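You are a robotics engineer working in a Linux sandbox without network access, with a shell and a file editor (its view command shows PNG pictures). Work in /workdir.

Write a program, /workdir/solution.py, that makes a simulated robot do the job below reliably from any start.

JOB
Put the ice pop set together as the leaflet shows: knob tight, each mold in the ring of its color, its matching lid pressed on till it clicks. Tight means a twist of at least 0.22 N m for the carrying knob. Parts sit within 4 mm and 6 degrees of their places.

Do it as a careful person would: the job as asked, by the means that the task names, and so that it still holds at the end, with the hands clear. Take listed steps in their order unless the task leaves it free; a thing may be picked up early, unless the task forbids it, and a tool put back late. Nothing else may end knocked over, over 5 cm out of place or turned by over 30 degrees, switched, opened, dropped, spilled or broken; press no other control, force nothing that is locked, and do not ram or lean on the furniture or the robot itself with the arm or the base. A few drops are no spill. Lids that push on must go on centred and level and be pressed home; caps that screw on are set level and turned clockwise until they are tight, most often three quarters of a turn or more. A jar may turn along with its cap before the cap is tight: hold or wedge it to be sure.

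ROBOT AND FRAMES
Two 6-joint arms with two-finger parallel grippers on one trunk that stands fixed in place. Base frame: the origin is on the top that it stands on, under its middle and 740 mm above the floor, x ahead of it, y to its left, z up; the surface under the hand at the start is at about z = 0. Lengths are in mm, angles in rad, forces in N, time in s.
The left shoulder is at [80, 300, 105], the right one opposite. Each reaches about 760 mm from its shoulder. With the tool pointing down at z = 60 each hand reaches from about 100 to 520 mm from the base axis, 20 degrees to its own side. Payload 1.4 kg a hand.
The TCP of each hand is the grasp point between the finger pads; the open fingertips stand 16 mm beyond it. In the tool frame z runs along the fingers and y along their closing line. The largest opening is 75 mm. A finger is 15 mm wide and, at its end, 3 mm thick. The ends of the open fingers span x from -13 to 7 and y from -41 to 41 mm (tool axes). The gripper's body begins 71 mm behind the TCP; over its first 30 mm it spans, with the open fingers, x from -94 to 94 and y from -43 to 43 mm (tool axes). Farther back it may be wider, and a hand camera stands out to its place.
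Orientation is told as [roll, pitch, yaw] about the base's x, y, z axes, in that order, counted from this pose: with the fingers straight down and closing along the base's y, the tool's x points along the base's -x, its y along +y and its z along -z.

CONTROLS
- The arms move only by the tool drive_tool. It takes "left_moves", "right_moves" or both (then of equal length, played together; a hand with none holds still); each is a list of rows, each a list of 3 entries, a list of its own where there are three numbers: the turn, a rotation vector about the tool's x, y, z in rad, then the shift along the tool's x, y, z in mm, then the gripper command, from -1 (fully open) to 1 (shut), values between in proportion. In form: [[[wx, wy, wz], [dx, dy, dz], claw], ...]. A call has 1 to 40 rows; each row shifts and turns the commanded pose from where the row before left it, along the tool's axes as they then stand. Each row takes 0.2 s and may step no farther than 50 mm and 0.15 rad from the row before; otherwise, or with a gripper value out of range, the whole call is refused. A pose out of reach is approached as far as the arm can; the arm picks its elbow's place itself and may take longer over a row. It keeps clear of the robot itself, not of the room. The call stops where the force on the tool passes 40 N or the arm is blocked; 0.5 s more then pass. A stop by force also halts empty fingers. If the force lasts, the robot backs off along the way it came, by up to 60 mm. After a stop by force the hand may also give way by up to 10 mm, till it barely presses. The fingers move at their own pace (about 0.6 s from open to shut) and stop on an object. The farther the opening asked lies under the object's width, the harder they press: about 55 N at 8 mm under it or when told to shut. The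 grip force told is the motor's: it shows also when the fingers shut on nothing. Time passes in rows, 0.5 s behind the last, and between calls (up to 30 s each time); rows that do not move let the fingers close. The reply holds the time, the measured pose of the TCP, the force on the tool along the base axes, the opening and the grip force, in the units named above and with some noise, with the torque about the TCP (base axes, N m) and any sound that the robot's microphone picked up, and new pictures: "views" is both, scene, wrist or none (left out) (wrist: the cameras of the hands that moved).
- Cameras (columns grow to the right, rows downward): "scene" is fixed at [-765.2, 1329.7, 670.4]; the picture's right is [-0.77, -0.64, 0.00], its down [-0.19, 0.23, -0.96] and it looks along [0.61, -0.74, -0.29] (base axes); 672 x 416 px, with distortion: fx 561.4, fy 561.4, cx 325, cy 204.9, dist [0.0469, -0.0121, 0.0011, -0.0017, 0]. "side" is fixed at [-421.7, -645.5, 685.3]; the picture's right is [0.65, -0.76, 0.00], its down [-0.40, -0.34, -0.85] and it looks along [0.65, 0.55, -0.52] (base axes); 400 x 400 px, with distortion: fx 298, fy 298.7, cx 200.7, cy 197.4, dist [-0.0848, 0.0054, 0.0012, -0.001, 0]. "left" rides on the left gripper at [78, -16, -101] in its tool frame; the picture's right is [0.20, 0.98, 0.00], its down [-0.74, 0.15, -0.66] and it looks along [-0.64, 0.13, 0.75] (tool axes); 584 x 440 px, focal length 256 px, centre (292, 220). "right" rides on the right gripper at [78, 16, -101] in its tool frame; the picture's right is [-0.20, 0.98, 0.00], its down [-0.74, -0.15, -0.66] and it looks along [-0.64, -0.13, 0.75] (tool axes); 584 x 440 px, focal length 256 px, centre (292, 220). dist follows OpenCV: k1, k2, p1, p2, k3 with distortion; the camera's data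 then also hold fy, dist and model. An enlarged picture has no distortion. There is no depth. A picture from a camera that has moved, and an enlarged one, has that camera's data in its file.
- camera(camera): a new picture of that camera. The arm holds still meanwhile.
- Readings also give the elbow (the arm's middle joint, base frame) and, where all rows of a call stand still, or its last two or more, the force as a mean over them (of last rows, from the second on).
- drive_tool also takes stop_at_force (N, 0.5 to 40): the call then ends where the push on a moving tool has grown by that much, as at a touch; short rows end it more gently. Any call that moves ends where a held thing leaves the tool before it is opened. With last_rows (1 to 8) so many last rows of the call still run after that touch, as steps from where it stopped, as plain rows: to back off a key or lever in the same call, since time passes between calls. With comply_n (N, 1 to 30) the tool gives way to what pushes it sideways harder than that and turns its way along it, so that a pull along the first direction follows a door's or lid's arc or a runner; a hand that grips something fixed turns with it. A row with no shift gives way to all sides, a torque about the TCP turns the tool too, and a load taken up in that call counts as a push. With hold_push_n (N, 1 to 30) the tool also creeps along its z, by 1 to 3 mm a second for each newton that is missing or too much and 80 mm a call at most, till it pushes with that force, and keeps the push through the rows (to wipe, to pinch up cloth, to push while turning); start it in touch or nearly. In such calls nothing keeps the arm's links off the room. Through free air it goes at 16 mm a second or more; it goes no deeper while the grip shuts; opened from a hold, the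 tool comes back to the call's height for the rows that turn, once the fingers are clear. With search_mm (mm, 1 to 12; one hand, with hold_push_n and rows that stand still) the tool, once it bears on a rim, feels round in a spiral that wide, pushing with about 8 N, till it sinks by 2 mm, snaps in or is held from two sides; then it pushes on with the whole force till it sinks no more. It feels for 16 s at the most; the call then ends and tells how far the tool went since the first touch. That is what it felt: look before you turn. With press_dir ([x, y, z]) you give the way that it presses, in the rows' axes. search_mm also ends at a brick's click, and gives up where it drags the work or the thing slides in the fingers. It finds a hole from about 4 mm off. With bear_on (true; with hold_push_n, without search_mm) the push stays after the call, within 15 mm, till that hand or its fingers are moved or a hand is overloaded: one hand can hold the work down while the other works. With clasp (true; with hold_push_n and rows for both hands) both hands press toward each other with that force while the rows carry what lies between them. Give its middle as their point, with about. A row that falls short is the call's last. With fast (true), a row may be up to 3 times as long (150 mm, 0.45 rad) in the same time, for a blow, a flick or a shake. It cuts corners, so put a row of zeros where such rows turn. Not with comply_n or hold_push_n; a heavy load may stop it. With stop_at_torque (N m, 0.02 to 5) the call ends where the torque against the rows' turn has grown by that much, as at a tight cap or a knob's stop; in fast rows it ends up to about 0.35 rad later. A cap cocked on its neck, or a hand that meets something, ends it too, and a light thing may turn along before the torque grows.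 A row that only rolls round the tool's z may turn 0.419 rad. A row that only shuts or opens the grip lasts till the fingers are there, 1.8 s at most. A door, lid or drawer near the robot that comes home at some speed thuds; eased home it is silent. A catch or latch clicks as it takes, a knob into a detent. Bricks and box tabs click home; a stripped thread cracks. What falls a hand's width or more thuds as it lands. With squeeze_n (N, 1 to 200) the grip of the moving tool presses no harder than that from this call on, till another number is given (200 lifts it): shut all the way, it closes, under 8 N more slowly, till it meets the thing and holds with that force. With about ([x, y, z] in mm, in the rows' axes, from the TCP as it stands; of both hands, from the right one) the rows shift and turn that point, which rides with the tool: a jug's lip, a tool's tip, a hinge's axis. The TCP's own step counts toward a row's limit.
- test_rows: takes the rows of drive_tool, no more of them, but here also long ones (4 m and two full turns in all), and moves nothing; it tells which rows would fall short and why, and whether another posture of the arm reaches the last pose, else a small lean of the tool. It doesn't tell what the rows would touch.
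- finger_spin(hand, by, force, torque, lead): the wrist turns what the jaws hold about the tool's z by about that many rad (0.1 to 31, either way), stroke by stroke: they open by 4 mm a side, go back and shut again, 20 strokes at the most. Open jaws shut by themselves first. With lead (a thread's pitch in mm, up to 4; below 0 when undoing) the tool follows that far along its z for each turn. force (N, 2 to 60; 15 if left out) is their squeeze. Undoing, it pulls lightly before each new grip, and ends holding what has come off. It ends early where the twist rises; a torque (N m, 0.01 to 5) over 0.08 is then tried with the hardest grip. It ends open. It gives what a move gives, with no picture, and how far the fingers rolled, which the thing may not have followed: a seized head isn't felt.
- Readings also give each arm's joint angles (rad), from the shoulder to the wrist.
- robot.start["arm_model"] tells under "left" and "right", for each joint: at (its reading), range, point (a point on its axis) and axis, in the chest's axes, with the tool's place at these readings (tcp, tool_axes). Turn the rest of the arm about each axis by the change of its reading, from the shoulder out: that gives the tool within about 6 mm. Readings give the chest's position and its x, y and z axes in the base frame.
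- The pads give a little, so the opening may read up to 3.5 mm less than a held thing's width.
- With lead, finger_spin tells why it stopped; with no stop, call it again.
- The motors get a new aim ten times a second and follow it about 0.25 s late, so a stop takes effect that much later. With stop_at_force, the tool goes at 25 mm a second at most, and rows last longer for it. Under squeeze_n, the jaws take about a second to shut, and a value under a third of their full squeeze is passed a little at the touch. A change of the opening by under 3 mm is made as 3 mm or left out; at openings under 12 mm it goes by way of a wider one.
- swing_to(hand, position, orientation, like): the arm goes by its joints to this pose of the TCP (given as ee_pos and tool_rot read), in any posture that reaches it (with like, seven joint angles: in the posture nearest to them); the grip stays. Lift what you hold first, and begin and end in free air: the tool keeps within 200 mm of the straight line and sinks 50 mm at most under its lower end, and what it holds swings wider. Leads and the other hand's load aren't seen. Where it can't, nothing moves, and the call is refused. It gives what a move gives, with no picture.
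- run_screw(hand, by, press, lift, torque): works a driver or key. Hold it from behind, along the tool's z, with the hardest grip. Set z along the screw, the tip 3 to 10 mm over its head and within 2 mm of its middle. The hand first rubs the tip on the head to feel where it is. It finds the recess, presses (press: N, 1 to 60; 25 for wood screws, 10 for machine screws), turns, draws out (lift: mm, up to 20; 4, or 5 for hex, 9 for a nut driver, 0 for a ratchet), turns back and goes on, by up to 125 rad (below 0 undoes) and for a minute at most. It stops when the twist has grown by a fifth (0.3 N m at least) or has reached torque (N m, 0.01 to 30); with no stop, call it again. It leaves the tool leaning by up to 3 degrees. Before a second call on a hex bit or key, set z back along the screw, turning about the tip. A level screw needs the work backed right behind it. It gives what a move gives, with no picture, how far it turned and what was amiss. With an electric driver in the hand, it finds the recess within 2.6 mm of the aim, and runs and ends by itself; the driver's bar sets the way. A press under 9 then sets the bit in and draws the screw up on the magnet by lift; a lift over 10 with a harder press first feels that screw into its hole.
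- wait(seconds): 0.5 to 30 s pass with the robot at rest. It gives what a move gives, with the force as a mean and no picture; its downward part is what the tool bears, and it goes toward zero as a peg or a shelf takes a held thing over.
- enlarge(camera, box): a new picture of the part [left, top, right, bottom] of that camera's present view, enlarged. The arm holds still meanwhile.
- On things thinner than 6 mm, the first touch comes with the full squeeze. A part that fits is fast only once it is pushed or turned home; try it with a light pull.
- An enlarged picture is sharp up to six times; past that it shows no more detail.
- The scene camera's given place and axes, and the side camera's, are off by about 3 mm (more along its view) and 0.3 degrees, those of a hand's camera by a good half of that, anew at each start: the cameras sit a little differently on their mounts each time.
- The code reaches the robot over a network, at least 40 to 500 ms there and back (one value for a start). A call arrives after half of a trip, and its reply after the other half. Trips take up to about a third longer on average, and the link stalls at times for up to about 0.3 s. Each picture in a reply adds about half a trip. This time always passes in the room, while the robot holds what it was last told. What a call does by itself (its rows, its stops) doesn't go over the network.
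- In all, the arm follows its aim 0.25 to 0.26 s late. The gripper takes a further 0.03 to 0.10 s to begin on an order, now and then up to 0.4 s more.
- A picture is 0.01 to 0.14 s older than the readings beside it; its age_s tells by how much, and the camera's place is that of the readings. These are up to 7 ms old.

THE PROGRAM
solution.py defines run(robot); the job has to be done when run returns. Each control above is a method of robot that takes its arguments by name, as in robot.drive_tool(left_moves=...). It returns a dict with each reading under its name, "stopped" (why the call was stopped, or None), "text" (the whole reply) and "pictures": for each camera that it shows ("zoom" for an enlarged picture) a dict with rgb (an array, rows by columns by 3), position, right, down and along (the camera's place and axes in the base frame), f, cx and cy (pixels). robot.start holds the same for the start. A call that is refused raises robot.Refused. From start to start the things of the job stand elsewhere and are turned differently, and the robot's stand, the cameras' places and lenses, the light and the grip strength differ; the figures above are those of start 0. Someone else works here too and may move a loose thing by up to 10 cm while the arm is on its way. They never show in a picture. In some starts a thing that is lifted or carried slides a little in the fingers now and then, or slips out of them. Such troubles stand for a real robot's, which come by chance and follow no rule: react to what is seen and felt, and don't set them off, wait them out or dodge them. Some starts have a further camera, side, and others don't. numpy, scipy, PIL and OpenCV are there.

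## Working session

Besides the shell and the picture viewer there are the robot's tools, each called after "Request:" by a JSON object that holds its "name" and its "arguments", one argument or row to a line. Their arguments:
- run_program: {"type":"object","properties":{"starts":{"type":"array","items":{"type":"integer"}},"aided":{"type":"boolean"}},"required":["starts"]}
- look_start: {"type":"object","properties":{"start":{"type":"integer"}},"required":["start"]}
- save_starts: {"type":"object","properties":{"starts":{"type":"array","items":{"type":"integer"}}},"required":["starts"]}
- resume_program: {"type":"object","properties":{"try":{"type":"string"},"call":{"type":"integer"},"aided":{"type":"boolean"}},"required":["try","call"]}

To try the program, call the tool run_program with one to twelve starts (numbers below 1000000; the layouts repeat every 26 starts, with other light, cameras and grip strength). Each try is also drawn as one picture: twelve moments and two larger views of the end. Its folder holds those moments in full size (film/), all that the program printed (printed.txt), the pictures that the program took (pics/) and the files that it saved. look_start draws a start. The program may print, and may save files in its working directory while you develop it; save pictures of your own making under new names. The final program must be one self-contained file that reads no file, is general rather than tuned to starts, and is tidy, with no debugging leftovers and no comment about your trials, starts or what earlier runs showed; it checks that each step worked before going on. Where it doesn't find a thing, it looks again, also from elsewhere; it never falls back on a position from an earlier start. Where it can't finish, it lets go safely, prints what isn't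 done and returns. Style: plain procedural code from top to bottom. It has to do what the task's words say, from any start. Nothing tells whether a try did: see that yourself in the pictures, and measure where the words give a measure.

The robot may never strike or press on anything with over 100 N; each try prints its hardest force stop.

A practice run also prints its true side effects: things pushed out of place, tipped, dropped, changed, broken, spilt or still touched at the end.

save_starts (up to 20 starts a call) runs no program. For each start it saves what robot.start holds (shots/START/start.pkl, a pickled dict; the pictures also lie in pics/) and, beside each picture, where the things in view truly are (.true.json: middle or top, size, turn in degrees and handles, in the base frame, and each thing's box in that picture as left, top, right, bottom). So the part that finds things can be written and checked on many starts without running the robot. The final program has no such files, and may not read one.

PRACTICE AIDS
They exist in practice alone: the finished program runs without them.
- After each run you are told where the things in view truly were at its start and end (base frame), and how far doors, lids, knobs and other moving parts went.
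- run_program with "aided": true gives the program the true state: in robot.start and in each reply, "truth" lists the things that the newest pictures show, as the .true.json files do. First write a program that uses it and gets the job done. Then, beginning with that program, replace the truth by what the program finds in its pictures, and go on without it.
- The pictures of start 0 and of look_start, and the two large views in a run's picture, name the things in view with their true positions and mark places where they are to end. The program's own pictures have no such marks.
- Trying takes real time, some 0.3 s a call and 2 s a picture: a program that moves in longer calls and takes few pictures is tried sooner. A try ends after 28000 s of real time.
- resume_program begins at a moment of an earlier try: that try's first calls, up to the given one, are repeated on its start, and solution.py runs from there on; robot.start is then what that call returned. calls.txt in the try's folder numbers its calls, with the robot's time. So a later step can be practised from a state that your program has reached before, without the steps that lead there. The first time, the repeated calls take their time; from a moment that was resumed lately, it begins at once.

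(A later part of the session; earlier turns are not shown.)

```bash
cd /workdir && cat src/p6_handling.py
```

```text
# ---------------------------------------------------------------- looking round

# Postures (yaw, lean, pitch, roll) of the left arm for looking; the right arm's are their mirror images.
FIRST_LOOKS = [(0, -0.25, 0.13, 1.3), (0, 0.05, 0.38, 0.6), (0, -0.25, 0.13, 0), (-0.45, 0.05, 0.38, 0),
               (-0.75, -0.25, 0.13, 0), (-1.35, -0.25, 0.13, 0)]


def look_posture(hand, yaw, lean, pitch, roll):
    side = 1 if hand == 'left' else -1
    return posture(side * yaw, lean, pitch, side * roll)


def travel(hand, goal, opening=0.0):
    """Go through the air to a posture, with the other arm out of the way; an empty hand opens as told."""
    arm, other = arms[hand], HANDS[1 - HANDS.index(hand)]
    if np.abs(arms[other]['q'] - PARKED).max() > 0.1 and goal is not PARKED:
        travel(other, PARKED)
    world['aim'] = hand, goal
    if arm['adrift']:
        resync(hand)
    widest = arm['opening'] if arm['holds'] else max(opening, arm['opening'])
    way = find_way(hand, goal, widest)
    if not arm['holds'] and opening > arm['opening']:
        ask_opening(hand, opening)
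    follow(hand, path_through(hand, way))
    if not arm['holds'] and opening < widest - 3:
        set_grip(hand, opening)


def study(view, names):
    """Check the named things in a view and look for those that are missing."""
    forget_remainder(view['hand'], view['q'])
    view['pose'] = camera_pose(view['hand'], view['q'])
    for name in [name for name in names if things[name]['votes']]:
        there = bool(confirm_stand(view)) if name == 'stand' and on_stand()[1:] else confirm(view, name)
        things[name]['votes'] += {True: 1, False: -1, None: 0}[there]
        if not things[name]['votes']:
            lose(name)
    for name in [name for name in names if not things[name]['votes']]:
        things[name]['votes'] = int(discover(view, name))


def find_table(views):
    """Walls may stand at the table's edges: long lines, beyond all things, where the tint changes."""
    lines = np.arange(-100, 1000, 5.0), np.arange(-1100, 1100, 5.0)
    points, tints = np.column_stack(grid(*lines, [0])), []
    for view in views:
        uv, depth = project(view, points)
        tint = np.log((view['image'][..., 0] + 8) / (view['image'][..., 2] + 8))
        tint = cv2.remap(cv2.blur(tint, (3, 3)), uv.reshape(len(lines[0]), -1, 2).astype(np.float32), None, 1)
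        tints.append(np.where(in_sight(view, uv, depth).reshape(tint.shape), tint, np.nan))
    spanned = np.vstack([hull_points(name)[:, :2] for name in known()] + [world['bounds'] * 0.9])
    for axis, way in ((0, 1), (1, 1), (1, -1)):
        across = np.moveaxis(tints, axis + 1, 0)
        rise = np.clip(across[4:] - across[:-4], -0.15, 0.15)
        strength = np.abs(np.nansum(rise, (1, 2))) / (np.isfinite(rise).sum((1, 2)) + 100)
        out, last = way * lines[axis][2:-2], (way * spanned[:, axis]).max()
        strength[(out < last) | (out > last + 450)] = 0
        edges = out[strength > max(0.7 * strength.max(), 0.02)]
        world['bounds'][int(way > 0), axis] = way * (edges.min() + 5 if len(edges) else last + 55)


def survey():
    """Raise the arms and look the table over; both arms keep within their own width of its middle."""
    for hand, arm in arms.items():
        slide(hand, shift(0, 0, 20) @ true_tool(hand))
        follow(hand, path_through(hand, [posture(arm['q'][0], 0.05, 0.5), PARKED]))
        resync(hand)
    views = []
    for hand in HANDS:
        ask_opening(hand, 0)
        for look in FIRST_LOOKS:
            follow(hand, path_through(hand, [look_posture(hand, *look)]))
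            views.append(photograph(hand))
        follow(hand, path_through(hand, [PARKED]))
    for view in views:
        study(view, ['stand', 'holder'])
    for view in views:
        study(view, list(things))
    doubtful = [name for name, thing in things.items() if thing['votes'] < 3]
    for view in views:
        study(view, doubtful)
    find_table(views)
    for name in things:
        look_for(name, views)


def coverage(view, spots):
    """How well a view shows each of these spots, from 0 to 1."""
    rays = view['pose'][:3, 3] - spots
    seen = np.all([in_sight(view, *project(view, spots + aside)) for aside in circle(30, 0, 4)], 0)
    steep, near = 2.5 * unit(rays)[:, 2] - 0.9, 2.5 - np.linalg.norm(rays, axis=1) / 250
    return seen * np.clip(steep, 0, 1) * np.clip(near, 0, 1)


def viewpoints():
    """What either camera would see from each of many clear postures."""
    yaws, reaches, rolls = grid(np.arange(-2.1, 2.2, 0.35), range(3), (-1.3, -0.6, 0, 0.6, 1.3))
    leans = ((-0.45, 0.05), (-0.15, 0.2), (0.2, 0.5))
    postures = np.array([posture(yaw, *leans[k], roll) for yaw, k, roll in zip(yaws, reaches, rolls)])
    views = []
    for hand in HANDS:
        room, height = clearance(hand, postures, 0)
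        lens = world['robot'].start['pictures'][hand]
        views += [view_from(hand, q, 0, lens) for q in postures[(room > 18) & (height > CRUISE)]]
    return views


def look_for(name, earlier=()):
    """Look from one side after another, first where the thing was last, till two pictures show it."""
    thing, (low, high) = things[name], world['bounds']
    if thing['votes'] >= 2:
        return
    spots = np.column_stack(grid(np.arange(low[0], high[0] - 60, 25), np.arange(low[1] + 30, high[1] - 20, 25), [30]))
    looks = viewpoints()
    shows = np.array([coverage(view, spots) for view in looks])
    unseen, tried = np.ones(len(spots)), 0
    for view in earlier:
        unseen *= 1 - 0.9 * coverage(view, spots)
    for _ in range(18):
        last, weight = thing['pose'][:3, 3] if thing['votes'] else thing['last'], unseen
        if last is not None:
            away = np.linalg.norm((spots - last)[:, :2], axis=1)
            weight = np.exp(-away / 30) if thing['votes'] else unseen * (1 + 100 * (away < 130))
        best = (shows @ weight).argmax()
        unseen = unseen * (1 - 0.9 * shows[best])
        shows[best] = 0
        travel(looks[best]['hand'], looks[best]['q'])
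        tried = tried + 1 if thing['votes'] else 0
        study(photograph(looks[best]['hand']), [name])
        if thing['votes'] >= 2:
            return
        if thing['votes'] and tried >= 3:
            lose(name)


def measure_held(hand, view, doubt=0.15):
    """See how a part lies in the fingers: as before, or else slid or swung. True if it is seen there."""
    name, tool = arms[hand]['holds'], true_tool(hand)
    thing, axes, best = things[name], tool[:3, :3], None
    slips = [(0, 0), (-9, 0), (9, 0), (0, 0.25), (0, -0.25), (-18, 0), (0, 0.5), (0, -0.5)]
    for size, least, shown, slid, swung in [(doubt, 0.5, 0.15, 0, 0)] + [(1, 0.6, 0.25, *slip) for slip in slips]:
        start = tool @ shift(PAD) @ turn('y', swung) @ shift(-PAD) @ thing['held'] @ shift(0, 0, slid)
        play = np.c_[np.r_[axes, np.zeros((3, 3))], twists(axes.T, tool[:3, 3], start[:3, 3])]
        play = play * (4, 2, 4, 0.04, 0.12, 0.04) * size
        fit = fit_outline(view, name, start, play @ play.T)
        better = best is None or (fit['good'] > best['good'] + 0.08 and fit['count'] > best['count'] + 3)
        if better and convincing(fit, least, shown):
            best = fit
        if best and best['good'] > 0.82:
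            break
    if best:
        thing['held'] = inverse(tool) @ best['pose']
        carry_along(hand)
    return best is not None


def glance(hand):
    """Take a picture and bring the things near the hand up to date. Gives the names of those seen."""
    view, held = photograph(hand), arms[hand]['holds']
    seen = [held] if held and measure_held(hand, view) else []
    seen += confirm_stand(view)
    for name in known(held, 'leaflet', *on_stand()):
        middle = hull_points(name).mean(0)
        there = confirm(view, name) if np.linalg.norm(middle - view['pose'][:3, 3]) < 350 else None
        if there:
            things[name]['votes'] += 1
            seen.append(name)
        elif there is False:
            lose(name)
            things[name]['votes'] = int(discover(view, name, middle[:2] - 130, middle[:2] + 130))
    carry_along(hand)
    return seen


# ---------------------------------------------------------------- taking and leaving parts

def tool_for(name, place, lift=0.0):
    """The tool's pose that has the held part this high over a place."""
    return shift(0, 0, lift) @ place @ inverse(things[name]['held'])


def gripping(hand):
    width = arms[hand]['width']
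    return max(width - 7, 2) < arms[hand]['opening'] < width + 4


def doubt(name):
    """Have a thing looked at again before anything more is done with it."""
    things[name]['votes'] = min(things[name]['votes'], 1)


def easiest(hand, name, places, grip, width, hovers=HOVERS):
    """Of one or more places, the number of that which a grip gets to most easily, and the height to come from."""
    costs, lifts = station_costs(hand, name, places.reshape(-1, 4, 4), grip, width, hovers, spare=0, room=0.5)
    if costs.min(initial=NEVER) >= NEVER:
        raise Trouble(f'the {hand} hand has no room for the {name} there')
    return costs.argmin(), lifts[costs.argmin()]


def rise(hand, lift=HOVER):
    """Go straight up, or down with what the hand holds, as far as there is reach and room."""
    poses = shift(0, 0, np.linspace(0, lift, int(abs(lift) / 4) + 2)) @ true_tool(hand)
    q, load = joints_for(hand, poses), load_of(hand) if lift < 0 else None
    room = np.min(clearance(hand, q, arms[hand]['opening'], [world['part']], load), axis=0)
    within = np.cumprod(((slack(q) > 0) & (room > min(room[0], 0) - 2))[1:]).sum()
    if within:
        slide(hand, poses[within], 70 if lift > 0 else 30)


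def reach_round(hand, name, grip, width, hovers=HOVERS):
    """Look at a part from over it and go straight down round it with open fingers."""
    thing = things[name]
    lift = easiest(hand, name, thing['pose'], grip, width, hovers)[1]
    travel(hand, joints_for(hand, shift(0, 0, lift) @ thing['pose'] @ grip), min(width + AMPLE_PLAY, WIDE))
    if not thing['placed']:
        loosen([name], 2, 0.04)
    if not {name, 'stand' if thing['placed'] else name} & set(glance(hand)):
        doubt('stand' if thing['placed'] else name)
        raise Trouble(f'the {name} is not where it was')
    easiest(hand, name, thing['pose'], grip, width, (lift - 5,))
    target, arms[hand]['width'] = thing['pose'] @ grip, width
    if lift < HOVER:
        slide(hand, shift(0, 0, lift - 2) @ target, 15)
    ask_opening(hand, width + PLAY)
    slide(hand, shift(0, 0, lift - 5) @ target, 15)
    slide(hand, shift(0, 0, 3) @ target, 50)
    settle(hand, target, 1.5, 3)


def pick_up(hand, name, grip, width):
    """Take a part and lift it. True if it is then seen in the fingers."""
    thing = things[name]
    reach_round(hand, name, grip, width)
    set_grip(hand, 0, squeeze_n=SQUEEZE[thing['kind']])
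    thing.update(handled=True, placed=False, clicked=False)
    if not gripping(hand):
        set_grip(hand, width + PLAY)
        doubt(name)
        raise Trouble(f'the fingers missed the {name}')
    held = inverse(true_tool(hand)) @ thing['pose']
    held[1, 3] -= apply(held @ grip, [PAD])[0, 1]  # the fingers centre it
    assume(name, thing['pose'], np.zeros(6))
    arms[hand]['holds'], thing['held'] = name, held
    rise(hand)
    if not gripping(hand):
        raise Trouble(f'the {name} has slipped out')
    return measure_held(hand, photograph(hand, hull_points(name)), 1)


def easiest_for_held(hand, places, hovers=HOVERS):
    name = arms[hand]['holds']
    return easiest(hand, name, places, inverse(things[name]['held']), arms[hand]['width'], hovers)


def let_go(hand):
    """Stop pushing, open the fingers a little, go straight up and see where the part has come to rest."""
    arm = arms[hand]
    name, arm['holds'] = arm['holds'], None
    assume(name, things[name]['pose'], np.array([2.5, 2.5, 2.5, 0.04, 0.04, 0.04]))
    doubt(name)
    command(hand, [arm['q']])
    set_grip(hand, arm['width'] + PLAY)
    rise(hand)
    glance(hand)


def set_down(hand, name, places):
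    """Leave the held part on the table, at one of these places."""
    places = (places.reshape(-1, 1, 4, 4) @ SIDES).reshape(-1, 4, 4)
    best, lift = easiest_for_held(hand, places)
    place = places[best]
    travel(hand, joints_for(hand, tool_for(name, place, lift)))
    glance(hand)
    easiest_for_held(hand, place, (lift - 5,))
    if room_round(hull_points(name, place), 0, known(name)).min() < 3:
        raise Trouble(f'the spot for the {name} is no longer free')
    slide(hand, tool_for(name, place, 8), 50)
    slide(hand, tool_for(name, place, -2), 15)
    let_go(hand)


def shove(name, hand, grip, stroke):
    """Push a part along the table."""
    reach_round(hand, name, grip, -PLAY)
    slide(hand, shift(stroke) @ true_tool(hand), 30)
    slide(hand, shift(-0.08 * stroke) @ true_tool(hand), 30)
    rise(hand)
    things[name]['pose'] = shift(stroke) @ things[name]['pose']
    lose(name)


def put_aside(hand, name):
    """Leave the held part on a free spot: resting if it can be, else just as it hangs."""
    places = spare_places(name)
    try:
        return set_down(hand, name, places)
    except Trouble:
        if arms[hand]['adrift']:
            raise
    hanging = shift(-hull_points(name).mean(0)) @ things[name]['pose']
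    hanging[2, 3] -= hull_points(name, hanging)[:, 2].min() - 2
    places = (shift(places[:, :3, 3] * (1, 1, 0))[:, None] @ SIDES @ hanging).reshape(-1, 4, 4)
    set_down(hand, name, places[easiest_for_held(hand, places)[0]])


def recover():
    """After a trouble: draw the hands back and empty them."""
    for hand, arm in arms.items():
        name = arm['holds']
        if arm['adrift']:
            resync(hand)
        if name and not gripping(hand):
            arm['holds'] = None
            lose(name)
        if not arm['holds'] and arm['claw'] == 1 and arm['opening'] > 4:
            set_grip(hand, arm['opening'] + PLAY)
        room, height = clearance(hand, arm['q'][None], arm['opening'], [arm['holds']], load_of(hand))
        if room[0] < 15 or height[0] < 40:
            rise(hand)
        if arm['holds']:
            measure_held(hand, photograph(hand), 1)
            put_aside(hand, name)
```

```bash
cd /workdir && cat src/p7_job.py; cat dev/full.py; cat dev/harness.py; cat dev/build.py
```

```text
# ---------------------------------------------------------------- fitting parts

# For each kind, heights over its place: to look from, to aim from, to steer for, and to count as on.
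STAGES = {'carrier': (50, 20, -8, 3.5), 'knob': (40, 21, 1, 11), 'mold': (HOVER, 14, -6, 4),
          'lid': (HOVER, 13, 0, 7)}
# How far a part that is on may lie off its place: along x, y and z, and tilted about x and y.
SEAT_PLAY = {'carrier': (0.4, 0.4, 0.3, 0.004, 0.004), 'knob': (0.5, 0.5, 10, 0.02, 0.02),
             'mold': (0.9, 0.9, 0.3, 0.004, 0.004), 'lid': (1, 1, 3, 0.02, 0.02)}
TIGHT = 0.42  # N m, as read: well over what is asked, with room for the joints' friction
TIPS = np.array([7.0, 0.0, 16.0])  # the fingertips' edge that is lowest when the tool leans outward


def off_place(name):
    """How far a part is beside and above its place, and how much it is tilted."""
    pose, goal = things[name]['pose'], goal_of(name)
    middle = [(0, 0, 0 if name == 'carrier' else LID_SHOULDER)]
    miss = (apply(pose, middle) - apply(goal, middle))[0]
    return np.hypot(*miss[:2]), miss[2], angle_between(pose[:3, 2], goal[:3, 2])


def is_on(name):
    """Whether a part sits on its place, if not yet fast."""
    beside, above, tilt = off_place(name)
    return beside < 6 and above < STAGES[things[name]['kind']][3] and tilt < 0.09


def bearing_down(hand, q, point, force):
    """How far the joints' commands must lie beyond a posture to press straight down at a point."""
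    frames = true_frames(hand, q)
    levers = np.cross(joint_axes(frames), point - frames[..., :6, :3, 3])[..., 2]
    return -1e-3 * force * levers / STIFFNESS


def lower_onto_place(hand, name):
    """Bring the held part over its place and lower it in stages, aiming anew at each."""
    kind = things[name]['kind']
    high, low, end, _ = STAGES[kind]
    turns = SIDES[::4] if kind == 'carrier' else SIDES
    turned = turns[easiest_for_held(hand, goal_of(name) @ turns, (high,))[0]]

    def aim(lift):
        return tool_for(name, goal_of(name) @ turned, lift)

    def centre(lift, within):
        mouth = apply(things[name]['held'], [(0, 0, 50 if kind == 'lid' else 0)])[0]
        settle(hand, aim(lift), within, 5, mouth)

    travel(hand, joints_for(hand, aim(high)))
    if 'stand' not in glance(hand):
        doubt('stand')
        raise Trouble('the stand is not where it was')
    easiest_for_held(hand, goal_of(name) @ turned, (high - 10,))
    centre(high - 5, 2.0)
    for _ in range(3):
        slide(hand, aim(low), 40)
        glance(hand)
        centre(low, 0.9)
        slide(hand, aim(end), 15)
        glance(hand)
        if is_on(name):
            return
    raise Trouble(f'the {name} does not go onto its place')


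def press_lid(name):
    """Press on a lid with a fingertip on each side of its handle, harder and harder till it clicks."""
    lid, width, hovers = things[name], GRIPS['lid'][0][0], (32.0, 48.0)
    leans = shift(0, 0, LID_TOP + 4) @ turn('y', -np.radians(np.arange(7.5, 46, 7.5))) @ DOWN @ shift(-TIPS)
    grips, costs = (SIDES @ leans[:, None]).reshape(-1, 4, 4), []
    for hand in HANDS:
        yielding = bearing_down(hand, joints_for(hand, lid['pose'] @ grips), lid['pose'][:3, 3], 40)
        costs.append(station_costs(hand, name, lid['pose'], grips, width, hovers)[0]
                     + 6 * np.linalg.norm(yielding, axis=1))
    if np.min(costs) >= NEVER:
        raise Blocked(f'no hand can press on the {name}', lid['pose'])
    k, best = divmod(np.argmin(costs), len(grips))
    hand = HANDS[k]
    reach_round(hand, name, grips[best], width, hovers)
    set_grip(hand, 22)
    above = true_tool(hand)
    slide(hand, shift(0, 0, -5) @ lid['pose'] @ grips[best], 15)
    touching, tips = arms[hand]['command'], apply(above, [TIPS])[0]
    for force in range(5, 41, 5):
        pressing = touching + bearing_down(hand, touching, tips, force)
        if command(hand, [pressing] * 2)['stopped'] or lid['clicked']:
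            break
    if arms[hand]['adrift']:
        resync(hand)
    else:
        command(hand, between(pressing, touching, 4))
    slide(hand, above, 30)
    set_grip(hand, width + PLAY)
    rise(hand, 48)
    assume(name, lid['pose'], np.array([1.5, 1.5, 2.5, 0.03, 0.03, 0.03]))
    glance(hand)
    if not lid['clicked']:
        lid.update(placed=False, votes=1)
        raise Trouble(f'the {name} has not clicked')


def knob_strokes():
    """The hand, and its grips along the longest clockwise stroke that it can make on the knob."""
    knob, best = things['knob']['pose'], (0, None, None)
    leans, widths, _, fitting = grips_of('knob')
    for hand in HANDS:
        facing = azimuth(knob[:3, 3] - foot(hand)[:3, 3]) - azimuth(knob[:3, 0])
        for grip in leans[fitting & (leans[:, 0, 2] > 0.2) & (leans[:, 0, 2] < 0.55)]:
            grips = turn('z', facing + np.arange(15, -16, -1) * 0.1) @ grip
            fine = station_costs(hand, 'knob', knob, grips, widths[0], (10,), spare=0.1, room=3)[0] < NEVER
            fine[:] = [fine[min(k, 15):max(k, 15) + 1].all() for k in range(31)]
            worth = fine.sum() - 10 * grip[0, 2]
            if fine.sum() > 8 and worth > best[0]:
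                best = worth, hand, grips[fine]
    if best[1] is None:
        raise Blocked('no hand can turn the knob', knob)
    return best[1:]


def tighten_knob():
    """Screw the knob down stroke by stroke, bearing on it so that the stand doesn't turn along."""
    hand, grips = knob_strokes()
    arm, knob, width = arms[hand], things['knob'], GRIPS['knob'][0][0]
    stroke, middle = np.arange(len(grips)) * -0.1, len(grips) // 2

    def postures(angles):
        level = aligned(knob['pose'], UP)
        level[:2, 3] = goal_of('knob')[:2, 3]
        return joints_for(hand, level @ turn('z', angles) @ grips[0])

    def pressed(angles, force):
        q = postures(angles)
        return with_lead(hand, q) + bearing_down(hand, q, knob['pose'][:3, 3], force)

    reach_round(hand, 'knob', grips[middle], width, (32,))
    at, snug, tight = stroke[middle], False, False
    for _ in range(int(60 / -stroke[-1]) + 4):
        follow(hand, postures(np.linspace(at, 0, int(-at / 0.14) + 2)))
        assume('knob', knob['pose'], np.array([1.5, 1.5, 1.5, 0.02, 0.02, 0.001]))
        if 'knob' in glance(hand) and not is_on('knob'):
            break
        settle(hand, true_tool(hand, postures(0.0)), 1.2, 2)
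        set_grip(hand, 0, squeeze_n=36)
        if not gripping(hand):
            break
        if snug:  # go on in small steps and read the twist after each
            for step in pressed(np.arange(0, -0.7, -0.035), 20):
                stopped = command(hand, [step])['stopped']
                tight = not stopped and arm['twist'] > TIGHT
                if tight or stopped:
                    break
            snug = False
        else:
            steps = pressed(stroke, 14)
            command(hand, steps[:2])
            snug = bool(command(hand, steps[2:], stop_at_torque=0.15)['stopped']) or arm['twist'] > 0.22
        angles = np.arange(0, stroke[-1] - 0.1, -0.02)
        at = angles[np.abs(postures(angles) - arm['q']).max(1).argmin()]
        if not arm['adrift']:
            command(hand, between(arm['command'], postures(at), 2))
        set_grip(hand, width + 14)
        if arm['adrift']:
            resync(hand)
        if tight:
            break
    set_grip(hand, width + PLAY)
    rise(hand, 40)
    assume('knob', knob['pose'], np.array([1.5, 1.5, 2.5, 0.02, 0.02, 0.001]))
    loosen(on_stand(), 3, 0.1)
    if 'stand' not in glance(hand):
        doubt('stand')
    if not tight or off_place('knob')[1] > 2.5:
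        knob.update(placed=False, votes=1)
        raise Trouble('the knob is not tight')


# ---------------------------------------------------------------- the job

STEPS = [['carrier'], ['knob']] + [[f'{color} {kind}' for color in colors]
                                   for kind in ('mold', 'lid') for colors in (COLORS[:3], COLORS[3:])]


def undone():
    """The parts still to be fitted, step by step."""
    steps = [[name for name in step if not things[name]['fast']] for step in STEPS]
    return [step for step in steps if step]


def find(name):
    look_for(name)
    if not things[name]['votes']:
        raise Trouble(f'the {name} is nowhere to be seen')


def carry(name, hand, grip, width, via):
    """Carry a part to a spot on the table, or into its place if there is none."""
    world['part'] = name
    seen = pick_up(hand, name, grip, width)
    if via is not None:
        return set_down(hand, name, via)
    if not seen:
        raise Trouble(f'the {name} is not seen in the fingers')
    lower_onto_place(hand, name)
    let_go(hand)


def make_room(name, spot):
    """Push a part off a tight spot that it lies on, or else carry the nearest other loose part away."""
    if np.array_equal(spot, things[name]['pose'][:3, 3]) and not things[name]['placed']:
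        with contextlib.suppress(Blocked):
            return shove(name, *plan_shove(name))
    loose = [other for other in known(name, *on_stand()) if things[other]['kind'] in GRIPS]
    away = {other: np.linalg.norm((hull_points(other) - spot)[:, :2], axis=1).min() for other in loose}
    for other in sorted((other for other in loose if away[other] < 150), key=away.get):
        with contextlib.suppress(Blocked):
            return carry(other, *plan_route(other, spot))
    raise Blocked(f'no room can be made for the {name}', shift(spot))


def advance(name):
    """Do the next thing that a part needs: find it, make room for it, carry it on, or make it fast."""
    thing, world['part'] = things[name], name
    find('stand')
    find(name)
    try:
        if not (thing['placed'] or is_on(name)):
            return carry(name, *plan_route(name))
        tie(name, base_of(name), goal_of(name), SEAT_PLAY[thing['kind']])
        thing['placed'] = True
        if thing['kind'] == 'knob':
            tighten_knob()
        if thing['kind'] == 'lid':
            press_lid(name)
        thing['fast'] = True
    except Blocked as blocked:
        if not thing['troubles']:  # the other parts of its step go first
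            raise
        make_room(name, blocked.spot)


def clear_up():
    """Get the hands free and clear after a trouble, even if that brings new ones."""
    for _ in range(4):
        try:
            return recover()
        except Trouble as trouble:
            print(f'{trouble}; drawing back')
    for hand, arm in arms.items():
        if arm['holds']:
            with contextlib.suppress(Trouble):
                rise(hand, -300)
                let_go(hand)


def attempt(step, *arguments):
    """Run a step; after a trouble, tell of it and get the hands free. True if the step worked."""
    try:
        step(*arguments)
    except Trouble as trouble:
        print(trouble)
        if world['part'] and not isinstance(trouble, Blocked):
            things[world['part']]['failed'].append(world['aim'])
        clear_up()
        return False
    return True


def run(robot):
    wake_up(robot)
    any(attempt(survey) for _ in range(3))
    for _ in range(120):
        if not undone():
            break
        name = min(undone()[0], key=lambda name: things[name]['troubles'])
        if things[name]['troubles'] >= 8:
            break
        things[name]['troubles'] += not attempt(advance, name)
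    for hand in HANDS:
        any(attempt(travel, hand, PARKED) for _ in range(3))
    print('not done: ' + ', '.join(sum(undone(), [])) if undone() else 'the set is put together')
import sys; sys.path.insert(0,'/workdir/dev')
from harness import *
def run(robot):
  try:
    watch();lib.run(Spy(robot))
  finally: dump()
"""development only: logs, checkpoints"""
import sys,pickle,time,os;sys.path.insert(0,'/workdir/dev')
import lib
from dv import *
LOG=[];VIEWS=[];T0=time.time()
class Spy:
    def __init__(s,robot,n=0): s.r=robot;s.start=robot.start;s.Refused=robot.Refused;s.n=n;s.clock=0;s.last=None;s.live=hasattr(robot,'drive_tool')
    def __getattr__(s,k):
        f=getattr(s.r,k)
        def call(**a):
            s.n+=1;r=f(**a);s.clock=r.get('clock',s.clock)
            if 'clock' in r: s.last=r
            LOG.append((s.n,k,a,{x:v for x,v in r.items() if x!='pictures'},{h:dict(command=arms[h]['command'],lead=arms[h]['lead'].copy()) for h in arms}))
            ex=[l for l in r.get('text','').split('\n') if 'out of reach' in l or l and not re.match(r'(left|right)[_ ]|clock|chest|picture|stops so far|stopped in',l)]
            if r.get('stopped') or (ex and k not in('camera','enlarge')): say('   #',k,(r.get('stopped') or '')[:110],[e[:150] for e in ex])
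            return r
        return call
def state(): return pickle.dumps(({k:v for k,v in world.items() if k!='robot'},arms,things))
def checkpoint(tag):
    r=world['robot'];st={k:v for k,v in r.start.items()}
    pickle.dump((r.n,state(),st),open(f'ck_{tag}.pkl','wb'));say('== checkpoint',tag)
GAINS={}
def gains_for(start):
    keep=state() if arms else None;r=world.get('robot');wake_up(Fake(start));GAINS.update({h:arms[h]['gains'] for h in HANDS});world['robot']=r
    if keep: load(keep)
def load(st):
    w,a,t=pickle.loads(st)
    for h in a: a[h].setdefault('gains',GAINS.get(h))
    world.update(w);arms.clear();arms.update(a);things.clear();things.update(t)
    world.setdefault('part',None);world.setdefault('aim',('left',PARKED))
    for h in a: a[h].setdefault('width',0.)
    for th in things.values():
        th['faces']=faces_of(th['kind'],th['paint'])
        for k,v in dict(last=None,troubles=0,failed=[],handled=False,clicked=False,fast=False).items(): th.setdefault(k,v)
def restore(robot,f):
    n,st,start=pickle.load(open('/workdir/runs/'+f,'rb'));arms.clear();gains_for(start);VIEWS.clear();load(st);spy=Spy(robot,n);spy.start=start;world['robot']=spy;return spy
_view_of=lib.view_of
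def view_of_(hand,p):
    v=_view_of(hand,p)
    if isinstance(world['robot'],Spy) and world['robot'].live:
        q=dict(p,rgb=cv2.imencode('.png',p['rgb'])[1])
        with open('views.pkl','ab') as f: pickle.dump((world['robot'].n,hand,q,state()),f)
    return v
def views_of(run):
    if not os.path.exists(f'/workdir/runs/{run}/views.pkl'): yield from pickle.load(open(f'/workdir/runs/{run}/log.pkl','rb'))[1];return
    with open(f'/workdir/runs/{run}/views.pkl','rb') as f:
        while True:
            try: n,h,p,st=pickle.load(f)
            except EOFError: return
            yield n,h,Lazy(p),st
class Lazy(dict):
    def __getitem__(s,k):
        v=dict.__getitem__(s,k)
        return cv2.imdecode(v,1) if k=='rgb' and v.ndim<3 else v
def log_of(run): return pickle.load(open(f'/workdir/runs/{run}/log.pkl','rb'))[0]
lib.view_of=view_of_
def dump():
    import resource;u=resource.getrusage(resource.RUSAGE_SELF);say(f'cpu {u.ru_utime+u.ru_stime:.0f} s, rss {u.ru_maxrss/1e3:.0f} MB, real {time.time()-T0:.0f} s');pickle.dump((LOG,VIEWS),open('log.pkl','wb'))
def replay(run,n):
    "state and view of picture call n"
    V=views_of(run)
    if not GAINS:
        import glob;gains_for(pickle.load(open(glob.glob(f'/workdir/runs/*_{run.split("_")[1]}/ck_*.pkl')[0],'rb'))[2])
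    for k,h,p,st in V:
        if k==n: load(st);return _view_of(h,p)
def rel(name,goal): d=gap(goal,things[name]['pose']);return f'{d[:3]} tilt {np.degrees(angle_between(goal[:3,2],things[name]["pose"][:3,2])):.1f}'
class R: Refused=Exception;start=None
def survey_views(run):
    V=[v for v in views_of(run) if v[0]>0];restore(R(),f'{run}/ck_survey.pkl');vs=[];keep=state()
    for k,h,p,st in V[:12]:
        arms[h]['opening']=0;vs.append(_view_of(h,p))
    load(keep);return vs
def truth_of(s):
    sys.path.insert(0,'/workdir');d=os.getcwd();os.chdir('/workdir')
    from showtruth import truth
    T=truth(s%26);os.chdir(d);return T

def say(*a):
    r=world.get('robot')
    with open('log.txt','a') as f: print(f"{getattr(r,'n',0):4d} {getattr(r,'clock',0):6.0f}",*a,file=f)
def lean_of(G): return round(float(np.degrees(np.arctan2(np.hypot(*G[:2,2]),-G[2,2]))))
def watch():
    "wrap the library's steps with log lines"
    def wrap(name,after,before=None):
        f=getattr(lib,name)
        def g(*a,**k):
            if before: before(*a,**k)
            r=f(*a,**k)
            if after: after(r,*a,**k)
            return r
        setattr(lib,name,g)
    def at(n): return None if things[n]['pose'] is None else f"{centre(n).round()} tilt {np.degrees(angle_between(things[n]['pose'][:3,2],UP)):.0f} v{things[n]['votes']}"
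    wrap('plan_route',lambda r,n,*a:say(n,at(n),r[0],'lean',lean_of(r[1]),'w',r[2],'' if r[3] is None else f'via {centre(n,r[3]).round()} tilt {np.degrees(angle_between(r[3][:3,2],UP)):.0f}',*a))
    wrap('pick_up',lambda r,h,n,G,w:say('   held',r,arms[h]['opening'],gap(np.eye(4),things[n]['held']@G)))
    def gl(r,h):
        n=world['part']
        if n and things[n]['pose'] is not None and things['stand']['pose'] is not None and off_place(n)[0]<30: say('     glance',n in r,'stand' in r,np.array(off_place(n)),arms[h]['twist'] if n=='knob' else '')
        elif n and n not in r: say('     glance: no',n,at(n))
    wrap('glance',gl)
    wrap('lose',None,lambda n:world['part'] and say('   lose',n,at(n)))
    wrap('study',lambda r,v,ns:len(ns)==1 and say('   study',ns[0],v['hand'],at(ns[0])))
    wrap('survey',lambda r:(say('survey',world['bounds'].ravel(),{n:t['votes'] for n,t in things.items() if t['votes']<2}),checkpoint('survey')))
    wrap('advance',lambda r,n:things[n]['fast'] and checkpoint(n.replace(' ','_')))
    wrap('reach_round',lambda r,h,n,G,*a:things[n]['placed'] and say('   round',n,h,'lean',lean_of(G)))
    def pl(r,n):
        k=[l for l in LOG[-16:] if 'snap' in str(l[3].get('heard'))]
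        if k: say('   force',[max(l[3][h+'_wrist_force'][2] for h in HANDS) for l in LOG[-16:] if l[0]<=k[0][0] and 'clock' in l[3]][-4:])
    wrap('press_lid',pl)
    def out(*a): say('!!',*a);print(*a)
    lib.print=out
import glob
src=''.join(open(f).read() for f in sorted(glob.glob('/workdir/src/p*.py')))
open('/workdir/dev/lib.py','w').write(src.rstrip()+'\n')
```

```bash
cd /workdir && ls runs | tail -14; cut -c1-190 runs/028_start46/log.txt | grep -v "glance True True" | head -150
```

```text
027_start15
027_start4
028_start29
028_start30
028_start34
028_start37
028_start40
028_start41
028_start42
028_start43
028_start45
028_start46
028_start47
028_start49
  32     62    study knob left None
  32     62    study knob left None
  32     62    study knob left None
  32     62    study knob left None
  32     62    study knob left None
  32     62    study knob left None
  32     62    study knob right None
  32     62    study knob right None
  32     62    study knob right None
  32     62    study knob right None
  32     62    study knob right None
  32     62    study knob right None
  34     79    study knob right [ 130. -612.   16.] tilt 94 v1
  36     85    study knob right [ 130. -611.   16.] tilt 94 v2
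  36     85 survey [   0.   -775.    757.23  440.  ] {}
  36     85 == checkpoint survey
  36     85 carrier [ 252. -428.    9.] tilt 0 v4 right lean 7 w 36 
  43     99    # drive_tool stopped in row 6 (right hand): the held thing left the tool; the commanded pose is now the measured one []
  43     99 !! the right arm was stopped: stopped in row 6 (right hand): the held thing left the tool; the commanded pose is now the measured one
  44    100    lose carrier [ 254. -427.   76.] tilt 0 v5
  46    104    study carrier right [ 253. -427.    9.] tilt 0 v1
  48    107    study carrier right [ 253. -427.    9.] tilt 0 v2
  48    107 carrier [ 253. -427.    9.] tilt 0 v2 right lean 15 w 36 
  55    121    held True 33.8 [-1.21  0.41  0.07  0.   -0.    0.  ]
  66    141 == checkpoint carrier
  66    141 knob [ 131. -611.   16.] tilt 94 v3 right lean 53 w 27.4 
  75    165    held True 27.0 [ 1.25  0.2   1.77 -0.01  0.    0.01]
  89    193      glance True False [0.36 7.06 0.01] 0.0
  95    204    round knob right lean 15
 200    478    # drive_tool stopped in row 17 (right hand): the torque grew by the amount asked; the commanded pose is now the measured on []
 224    508 == checkpoint knob
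 224    508 red mold [111. 126.  48.] tilt 0 v4 right lean 23 w 39 
 234    527    held True 38.1 [ 0.58  0.39 -0.16  0.02 -0.03 -0.01]
 247    550 == checkpoint red_mold
 247    550 orange mold [ 480. -402.   47.] tilt 1 v7 right lean 15 w 39 
 255    566    held True 36.7 [ 1.49  0.4  -2.39  0.   -0.    0.  ]
 269    590 == checkpoint orange_mold
 269    590 yellow mold [484.  61.  47.] tilt 0 v10 right lean 45 w 39 
 277    607    held True 38.6 [ 0.66  0.48 -1.41 -0.   -0.    0.  ]
 288    627 == checkpoint yellow_mold
 288    627 green mold [ 483. -226.   47.] tilt 0 v20 right lean 23 w 39 
 295    641    held True 38.3 [ 0.47 -0.19  0.77  0.02 -0.   -0.01]
 308    663 == checkpoint green_mold
 308    663 blue mold [401.  80.  47.] tilt 0 v12 right lean 38 w 39 
 316    679    held True 38.1 [-1.94  0.4  -1.68  0.01 -0.01 -0.  ]
 330    704 == checkpoint blue_mold
 330    704 purple mold [ 445. -496.   47.] tilt 0 v5 right lean 38 w 39 
 338    721    held True 36.7 [-1.12  0.33 -1.27 -0.01 -0.01  0.  ]
 350    744 == checkpoint purple_mold
 350    744 red lid [377. 343.  18.] tilt 72 v5 left lean 53 w 15.5 
 360    766    held True 14.3 [-0.33  0.73 -1.86  0.01 -0.    0.02]
 367    784 !! a pose is out of reach of the left arm
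 378    809    lose red lid [143.   6.  44.] tilt 21 v1
 378    809      glance: no red lid [174.  31.  25.] tilt 116 v1
 378    809 orange lid [126. -58.  18.] tilt 71 v7 right lean 38 w 15.5 
 388    837    held False 15.1 [ 0.86 -0.02 -1.87 -0.    0.01 -0.  ]
 388    837 !! the orange lid is not seen in the fingers
 391    848      glance: no orange lid [ 163. -507.   83.] tilt 71 v8
 397    862    lose orange lid [ 131. -527.   77.] tilt 87 v1
 397    862      glance: no orange lid [ 177. -497.   18.] tilt 71 v1
 397    862 yellow lid [612. 122.  18.] tilt 71 v6 left lean 53 w 15.5 
 407    890    held True 14.3 [-4.01  0.86  9.59  0.03 -0.77 -0.  ]
 407    890 !! the left hand has no room for the yellow lid there
 417    907    lose yellow lid [459. 119.  38.] tilt 36 v1
 417    907      glance: no yellow lid [462. 123.  18.] tilt 71 v1
 417    907 red lid [175.  31.  26.] tilt 116 v2 right lean 120 w 7.4 via [ 303. -366.   18.] tilt 71
 427    939    held True 6.5 [-1.53  0.18 -3.1   0.   -0.01  0.  ]
 427    939 !! the right hand has no room for the red lid there
 437    960 orange lid [ 177. -498.   18.] tilt 71 v3 right lean 38 w 15.5 
 445    979    held True 14.3 [-0.62  0.16  0.86 -0.01  0.01  0.01]
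 470   1026    round orange lid right lean 15
 478   1037    # drive_tool  ['heard: snap']
 483   1044    force [12.6, 16.7, 22.0, 26.7]
 483   1044 == checkpoint orange_lid
 487   1053    study yellow lid left [462. 123.  18.] tilt 71 v2
 487   1053 yellow lid [462. 123.  18.] tilt 71 v2 left lean 53 w 15.5 
 495   1073    held True 14.3 [-2.05  1.19  1.83 -0.01  0.01 -0.  ]
 497   1081      glance True False [ 5.52 61.54  0.01] 
 497   1081 !! the stand is not where it was
 511   1114    study stand right [ 334. -157.   45.] tilt 0 v2
 511   1114 red lid [ 294. -499.   26.] tilt 116 v3 right lean 112 w 47.6 via [ 225. -422.   18.] tilt 71
 519   1136    held True 42.4 [ 0.38  0.18 -1.99 -0.   -0.   -0.  ]
 527   1152 red lid [ 223. -423.   17.] tilt 71 v2 right lean 53 w 15.5 
 535   1167    held True 14.3 [-0.66  0.54 -1.39 -0.03 -0.01  0.03]
 555   1206    round red lid right lean 15
 560   1214    # drive_tool  ['heard: snap']
 565   1220    force [3.3, 7.0, 13.6, 17.5]
 565   1220 == checkpoint red_lid
 565   1220 yellow lid [508. 112.  17.] tilt 71 v2 left lean 53 w 15.5 
 575   1249    held True 14.3 [-1.61  1.07 -1.05 -0.    0.01  0.  ]
 591   1281      glance False True [1.46 2.78 0.01] 
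 603   1306    round yellow lid right lean 15
 610   1316    # drive_tool  ['heard: snap']
 615   1322    force [10.1, 12.3, 17.2, 20.8]
 615   1322 == checkpoint yellow_lid
 615   1322 green lid [267. 263.  18.] tilt 71 v7 left lean 68 w 15.5 via [146.  -3.  18.] tilt 71
 624   1350    held True 14.6 [ 0.83  1.42  2.1   0.   -0.01  0.01]
 633   1373 green lid [146.  -1.  16.] tilt 72 v2 right lean 45 w 15.5 
 643   1399    held True 14.0 [-3.34 -0.09 -2.89  0.01 -0.01  0.01]
 644   1403    # drive_tool stopped in row 9 (right hand): the held thing left the tool; the commanded pose is now the measured one ['heard: thud']
 644   1403 !! the right arm was stopped: stopped in row 9 (right hand): the held thing left the tool; the commanded pose is now the measured one
 645   1404    lose green lid [142.  33. 252.] tilt 102 v3
 645   1404 blue lid [408.   7.  18.] tilt 71 v50 right lean 53 w 15.5 
 653   1419    held True 14.3 [-1.54  0.21 -1.45 -0.01  0.01 -0.01]
 655   1428      glance False True [ 1.06 62.    0.02] 
 659   1435      glance False True [ 1.49 11.29  0.02] 
 662   1439      glance False True [0.55 0.52 0.  ] 
 671   1460    round blue lid right lean 15
 678   1469    # drive_tool  ['heard: snap']
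 683   1476    force [9.9, 14.5, 18.0, 21.1]
 683   1476 == checkpoint blue_lid
 683   1476 purple lid [425. 197.  18.] tilt 71 v17 left lean 38 w 15.5 
 695   1500    held True 14.3 [ 0.9   0.97  0.77  0.02 -0.01 -0.01]
 719   1549    round purple lid right lean 15
 725   1557    # drive_tool  ['heard: snap']
 730   1564    force [4.6, 9.5, 14.8, 18.6]
 730   1564 == checkpoint purple_lid
 733   1574    study green lid right None
 736   1586    study green lid left [ 88. -89.  25.] tilt 116 v1
 739   1598    study green lid right [ 87. -88.  26.] tilt 116 v2
 739   1598 green lid [ 87. -88.  26.] tilt 116 v2 right lean 105 w 15.5 via [ 224. -343.   18.] tilt 71
 747   1623    held True 14.3 [-0.65 -0.1  -2.01 -0.01 -0.   -0.01]
 755   1642 green lid [ 221. -344.   16.] tilt 72 v2 right lean 53 w 15.5 
 763   1657    held True 14.3 [-0.47 -0.04 -0.1  -0.01  0.02  0.  ]
 764   1660    # drive_tool stopped in row 6 (right hand): the held thing left the tool; the commanded pose is now the measured one []
 764   1660 !! the right arm was stopped: stopped in row 6 (right hand): the held thing left the tool; the commanded pose is now the measured one
 765   1662    lose green lid [ 209. -387.  157.] tilt 45 v3
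 767   1666    study green lid right [ 267. -397.   26.] tilt 116 v1
 769   1672    study green lid right [ 267. -396.   25.] tilt 116 v2
 769   1672 green lid [ 267. -396.   25.] tilt 116 v2 right lean 75 w 47.6 via [ 426. -343.   18.] tilt 71
 776   1693    held True 42.9 [-1.55 -0.42  1.88  0.01 -0.02  0.01]
 784   1710 green lid [ 425. -343.   17.] tilt 71 v2 right lean 23 w 15.5 
 794   1735    held True 14.3 [-0.77  0.18  1.47  0.01  0.    0.01]
 816   1777    round green lid right lean 15
 821   1784    # drive_tool  ['heard: snap']
 826   1791    force [2.7, 5.9, 9.2, 17.2]
 826   1791 == checkpoint green_lid
 829   1798 !! the set is put together
 829   1798 cpu 139 s, rss 259 MB, real 6090 s
```

```bash
cd /workdir && cat dev/rp.py dev/hv.py dev/cl.py dev/t23.py dev/t24.py; cat dev/dv.py
```

```text
"replay glances: rp.py run call..."
from harness import *
import harness
run=sys.argv[1];calls=[v[0] for v in views_of(run)];ims=[]
for n in map(int,sys.argv[2:]):
    n=calls[n] if n<0 else n
    v=replay(run,n);h=v['hand'];lib.photograph=lambda *a:v;_f=lib.fit_outline;out=[]
    def spy(view,name,start,spread):
        f=_f(view,name,start,spread)
        if f['count']: out.append(f"{name}: g{f['good']:.2f} s{f['shown']:.2f} n{f['count']} o{f['odd']:.0f} d{gap(start,f['pose'])[:3].round(1)}")
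        return f
    lib.fit_outline=spy;seen=glance(h);lib.fit_outline=_f
    print(n,h,arms[h]['holds'],out)
    S=things['stand']['pose'];print('   stand',S[:3,3],np.degrees(azimuth(S[:3,0])).round(1),'tilt',np.degrees(angle_between(S[:3,2],UP)).round(2),{k:(gap(goal_of(k),things[k]['pose'])[:3].round(1).tolist(),round(float(np.degrees(off_place(k)[2])),1)) for k in on_stand()[1:]+[arms[h]['holds']] if k})
    im=overlay(v,[k for k in known() if np.linalg.norm(things[k]['pose'][:3,3]-v['pose'][:3,3])<400],sc=584/v['image'].shape[1]*1.3);im=cv2.resize(im,(759,572));cv2.putText(im,str(n),(3,14),0,.5,(0,255,255));ims.append(im)
sheet(ims,min(2,len(ims)))
"held views: hv.py run:call ..."
from harness import *
ims=[]
for a in sys.argv[1:]:
    run,n=a.split(':');v=replay(run,int(n));h=v['hand'];name=arms[h]['holds'];_f=lib.fit_outline;out=[]
    def spy(view,name,start,spread):
        f=_f(view,name,start,spread);out.append(f"g{f['good']:.2f} s{f['shown']:.2f} n{f['count']} o{f['odd']:.0f}");return f
    before=things[name]['pose'];lib.fit_outline=spy;ok=measure_held(h,v,1);lib.fit_outline=_f;print(a,name,ok,arms[h]['opening'],out,gap(before,things[name]['pose']))
    im=cv2.resize(overlay(v,[name],sc=1),(584,440));cv2.putText(im,a,(3,14),0,.5,(0,255,255));ims.append(im)
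sheet(ims,min(2,len(ims)))
"calls: cl.py run first last"
from harness import *
run=sys.argv[1];L=log_of(run);restore(R(),f'{run}/ck_survey.pkl')
for n,k,a,r,st in L:
    if int(sys.argv[2])<=n<=int(sys.argv[3]):
        h=a.get('hand') or a.get('camera') or ('left' if 'left_moves' in a else 'right')
        if 'clock' not in r: print(n,k);continue
        q=solve(inverse(arms[h]['foot'])@read_pose(r,h));nx=[l for l in L if l[0]==n+1]
        cmd=nx[0][4][h]['command'] if nx else q
        print(n,k[:5],len(a.get(h+'_moves',[])),r['clock'],np.array(r[h+'_ee_pos']).round(),'q',q,'cmd-q',((cmd-q)*1e3).round().astype(int),'F',np.array(r[h+'_wrist_force']).round().astype(int),'op',r[h+'_opening'],(r.get('stopped') or '')[:60],r.get('heard') or '',[l for l in r['text'].split('\n') if re.search('short|clear|reach|itself',l)])
"offline surveys against truth"
from harness import *
import glob
from multiprocessing import Pool
def one(run):
    s=int(run.split('start')[1]);L,V=pickle.load(open(f'/workdir/runs/{run}/log.pkl','rb'));st=pickle.load(open(f'/workdir/runs/{run}/ck_survey.pkl','rb'))[2]
    wake_up(Fake(st));views=[]
    for k,h,p,_ in [v for v in V if v[0]>0][:12]:
        arms[h]['opening']=0;views.append(view_of(h,p))
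    for view in views: study(view, ['stand', 'holder'])
    for view in views: study(view, list(things))
    doubtful = [name for name, thing in things.items() if thing['votes'] < 3]
    for view in views: study(view, doubtful)
    find_table(views);T=truth_of(s);E=[];odd=[]
    for n in things:
        t=T.get(true_name(n))
        if things[n]['pose'] is None: odd.append((n,'missing'));continue
        if t is None or n=='leaflet': continue
        e=centre(n)-t['centre'];E.append(e)
    m=np.median(E,0)
    for n in known('leaflet'):
        t=T.get(true_name(n))
        if t and (np.abs(centre(n)-t['centre']-m).max()>5 or things[n]['votes']<2): odd.append((n,(centre(n)-t['centre']-m).round(0).tolist(),things[n]['votes']))
    return f"{s} bias {m} scatter {np.median(np.abs(E-m),0)} votes {sum(t['votes'] for t in things.values())} {world['bounds'].ravel()} {odd}"
if __name__=='__main__':
    with Pool(2) as p:
        for r in p.imap(one,[r.split('/')[-1] for r in sorted(glob.glob('/workdir/runs/013_*'))]): print(r)
"why is a thing not discovered: t24 run name"
from harness import *
run,name=sys.argv[1],sys.argv[2].replace('_',' ');s=int(run.split('start')[1]);vs=survey_views(run);t=truth_of(s)[true_name(name)];print(t['centre'],t['tilt'])
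things[name]['pose']=None;ims=[]
for i,v in enumerate(vs):
    uv,d=project(v,np.array([t['centre']],float))
    if not in_sight(v,uv,d)[0]: continue
    out=[];best={}
    for pose in search(v,name,(-40,-850),(740,850)):
        f=fit_outline(v,name,pose,spread_in(v,name,pose,rest_spread(name,pose)))
        if np.linalg.norm(centre(name,f['pose'])-t['centre'])<50: best={name:f['pose']}
        out.append(f"{centre(name,f['pose']).round()} g{f['good']:.2f} s{f['shown']:.2f} n{f['count']} o{f['odd']:.0f}")
    print(i,out);ims.append(overlay(v,list(best),best,sc=1))
sheet(ims,min(3,len(ims)))
import sys,pickle,time,re;sys.path.insert(0,'/workdir/dev')
import lib
from lib import *
np.set_printoptions(precision=2,suppress=True,linewidth=200)
class Fake:
    def __init__(s,start): s.start=start
def true_name(n): return {'stand':'ice pop stand','holder':'lid holder','leaflet':'ice pop leaflet','carrier':'mold carrier','knob':'carrying knob'}.get(n) or n.replace(' ',' ice pop ')
MID={'stand':44.5,'holder':29,'leaflet':161,'carrier':9,'knob':30,'mold':47.5,'lid':48}
def centre(n,pose=None): return apply(things[n]['pose'] if pose is None else pose,[[0,0,MID[things[n]['kind']]]])[0]
def overlay(view,names=None,poses={},sc=1.5,rot=True):
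    im=cv2.resize(np.clip(255*(view['image'][...,::-1]/255)**.7,0,255).astype(np.uint8),None,fx=sc,fy=sc,interpolation=cv2.INTER_CUBIC)
    cs,_=cv2.findContours(cv2.resize((~view['free']).astype(np.uint8),im.shape[1::-1]),cv2.RETR_LIST,cv2.CHAIN_APPROX_SIMPLE);cv2.drawContours(im,cs,-1,(0,0,255),1)
    for n in (known() if names is None else names):
        T=poses.get(n,things[n]['pose']);X=outline(view,n,T,overlapping(view,n,T))[0]
        for p in project(view,X)[0]: cv2.circle(im,tuple(np.round(((p+.5)*sc-.5)*16).astype(int)),12,(255,255,0),-1,cv2.LINE_AA,4)
    return im[::-1,::-1].copy() if rot else im
def sheet(ims,cols,f='/workdir/v/m.png'):
    ims=list(ims)+[ims[0]*0]*(-len(ims)%cols)
    cv2.imwrite(f,np.vstack([np.hstack(ims[i:i+cols]) for i in range(0,len(ims),cols)]))
def compare(s):
    sys.path.insert(0,'/workdir');import os;d=os.getcwd();os.chdir('/workdir')
    from showtruth import truth
    T=truth(s);os.chdir(d)
    for n in things:
        t=T.get(true_name(n))
        if things[n]['pose'] is None: print('  MISSING',n,t and t['centre']);continue
        P=things[n]['pose'];print(f'  {n:12s}',centre(n),'err',t and centre(n)-t['centre'],'tilt %.1f'%np.degrees(np.arccos(P[2,2])),t and t['tilt'],'sd',np.sqrt(np.diag(world['spread'])[things[n]['slot']])[:2])
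```

```bash
cd /workdir/dev && export OMP_NUM_THREADS=1 && python cl.py 028_start46 358 378 | cut -c1-230; python hv.py 028_start46:388 028_start46:407 028_start46:427 028_start46:360
```

```text
358 drive 1 764.1 [356. 342.  36.] q [ 0.12 -0.    2.19  0.58  0.01 -0.1 ] cmd-q [ -3   1   4 -14  -2   7] F [-1  0  2] op 14.3   []
359 drive 6 766.2 [353. 340.  98.] q [ 0.11 -0.06  1.99  0.86  0.01 -0.1 ] cmd-q [  1 -14 -18   2  -2   7] F [ 0  0 -2] op 14.3   []
360 enlarge
361 drive 30 774.1 [ 332. -106.  202.] q [-0.66  0.63  1.09  1.23 -0.88  1.76] cmd-q [ -3   8 -15   0 -12  13] F [-2  1 -2] op 14.3   []
362 camera
363 drive 16 779.3 [ 327. -110.  202.] q [-0.73  0.68  0.83  1.44 -0.6   1.81] cmd-q [ -4  23 -45  20  15  13] F [-2  2 -1] op 14.3   []
364 drive 2 780.6 [ 327. -110.  200.] q [-0.73  0.69  0.82  1.46 -0.59  1.82] cmd-q [ -3  23 -42  17  12   5] F [-2  1 -2] op 14.3   []
365 drive 2 782.0 [ 329. -112.  199.] q [-0.73  0.71  0.79  1.47 -0.59  1.81] cmd-q [  4   8 -21   9  13  -3] F [ 3 -2  2] op 14.3   []
366 drive 7 784.3 [ 330. -111.  147.] q [-0.73  0.66  1.09  1.23 -0.59  1.81] cmd-q [  0 -18  -8 -12  12   7] F [1 0 0] op 14.3   []
367 camera
368 drive 6 787.5 [ 331. -109.  206.] q [-0.72  0.72  0.74  1.5  -0.59  1.81] cmd-q [  3  26 -46  33   8  -3] F [-4  3 -3] op 14.3   []
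369 camera
370 drive 40 797.4 [176.   5. 159.] q [-1.25  0.14  1.53  1.34 -0.13 -1.05] cmd-q [ 527  609 -830  193 -446 2853] F [ 1 -1  0] op 14.3   []
371 drive 6 799.5 [169.   5. 155.] q [-1.3   0.1   1.59  1.33 -0.1  -1.31] cmd-q [-5 -9  1 -6 22 -8] F [ 0 -1  0] op 14.3   []
372 camera
373 drive 7 802.8 [167.   4.  92.] q [-1.31  0.12  1.82  1.1  -0.09 -1.31] cmd-q [ 2 16 -5 -5 18  5] F [1 0 1] op 14.3   []
374 drive 4 804.5 [169.   4.  83.] q [-1.31  0.12  1.85  1.07 -0.09 -1.31] cmd-q [ 4 12 -3 -6 20 -2] F [-1  1  0] op 14.3   []
375 drive 1 805.6 [166.   6.  80.] q [-1.31  0.12  1.86  1.07 -0.09 -1.31] cmd-q [  4   3 -12   2   5  -1] F [0 0 1] op 14.3   []
376 drive 1 807.0 [166.   6.  80.] q [-1.31  0.12  1.86  1.07 -0.09 -1.31] cmd-q [  4   2 -11   1   5  -1] F [ 0 -1  0] op 35.4   []
377 drive 6 809.1 [166.  10. 149.] q [-1.31  0.1   1.61  1.34 -0.09 -1.32] cmd-q [  3  16 -20   7   6  -2] F [-1  1  0] op 35.4   []
378 camera
028_start46:388 orange lid False 15.1 ['g0.01 s0.70 n1 o1', 'g0.01 s0.70 n1 o1', 'g0.00 s0.79 n0 o0', 'g0.00 s0.68 n0 o0', 'g0.01 s0.73 n1 o0', 'g0.03 s0.69 n2 o1', 'g0.02 s0.81 n2 o0', 'g0.04 s0.66 n3 o0', 'g0.00 s0.68 n0 o0'] [0. 0. 0. 0. 0. 0.]
028_start46:407 yellow lid True 14.3 ['g0.17 s0.72 n16 o2', 'g0.17 s0.72 n16 o2', 'g0.00 s0.81 n0 o0', 'g0.12 s0.69 n10 o1', 'g0.02 s0.73 n2 o0', 'g0.15 s0.71 n13 o2', 'g0.01 s0.78 n1 o0', 'g0.18 s0.75 n19 o1', 'g1.03 s0.67 n89 o12'] [-17.93 -47.57 -47.47  -0.44   0.53  -0.34]
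028_start46:427 red lid True 6.5 ['g1.04 s0.21 n34 o0'] [ 1.17  0.91  1.06  0.01 -0.01  0.  ]
028_start46:360 red lid True 14.3 ['g1.00 s0.28 n20 o0'] [-0.23 -0.42  1.56 -0.    0.   -0.01]
```

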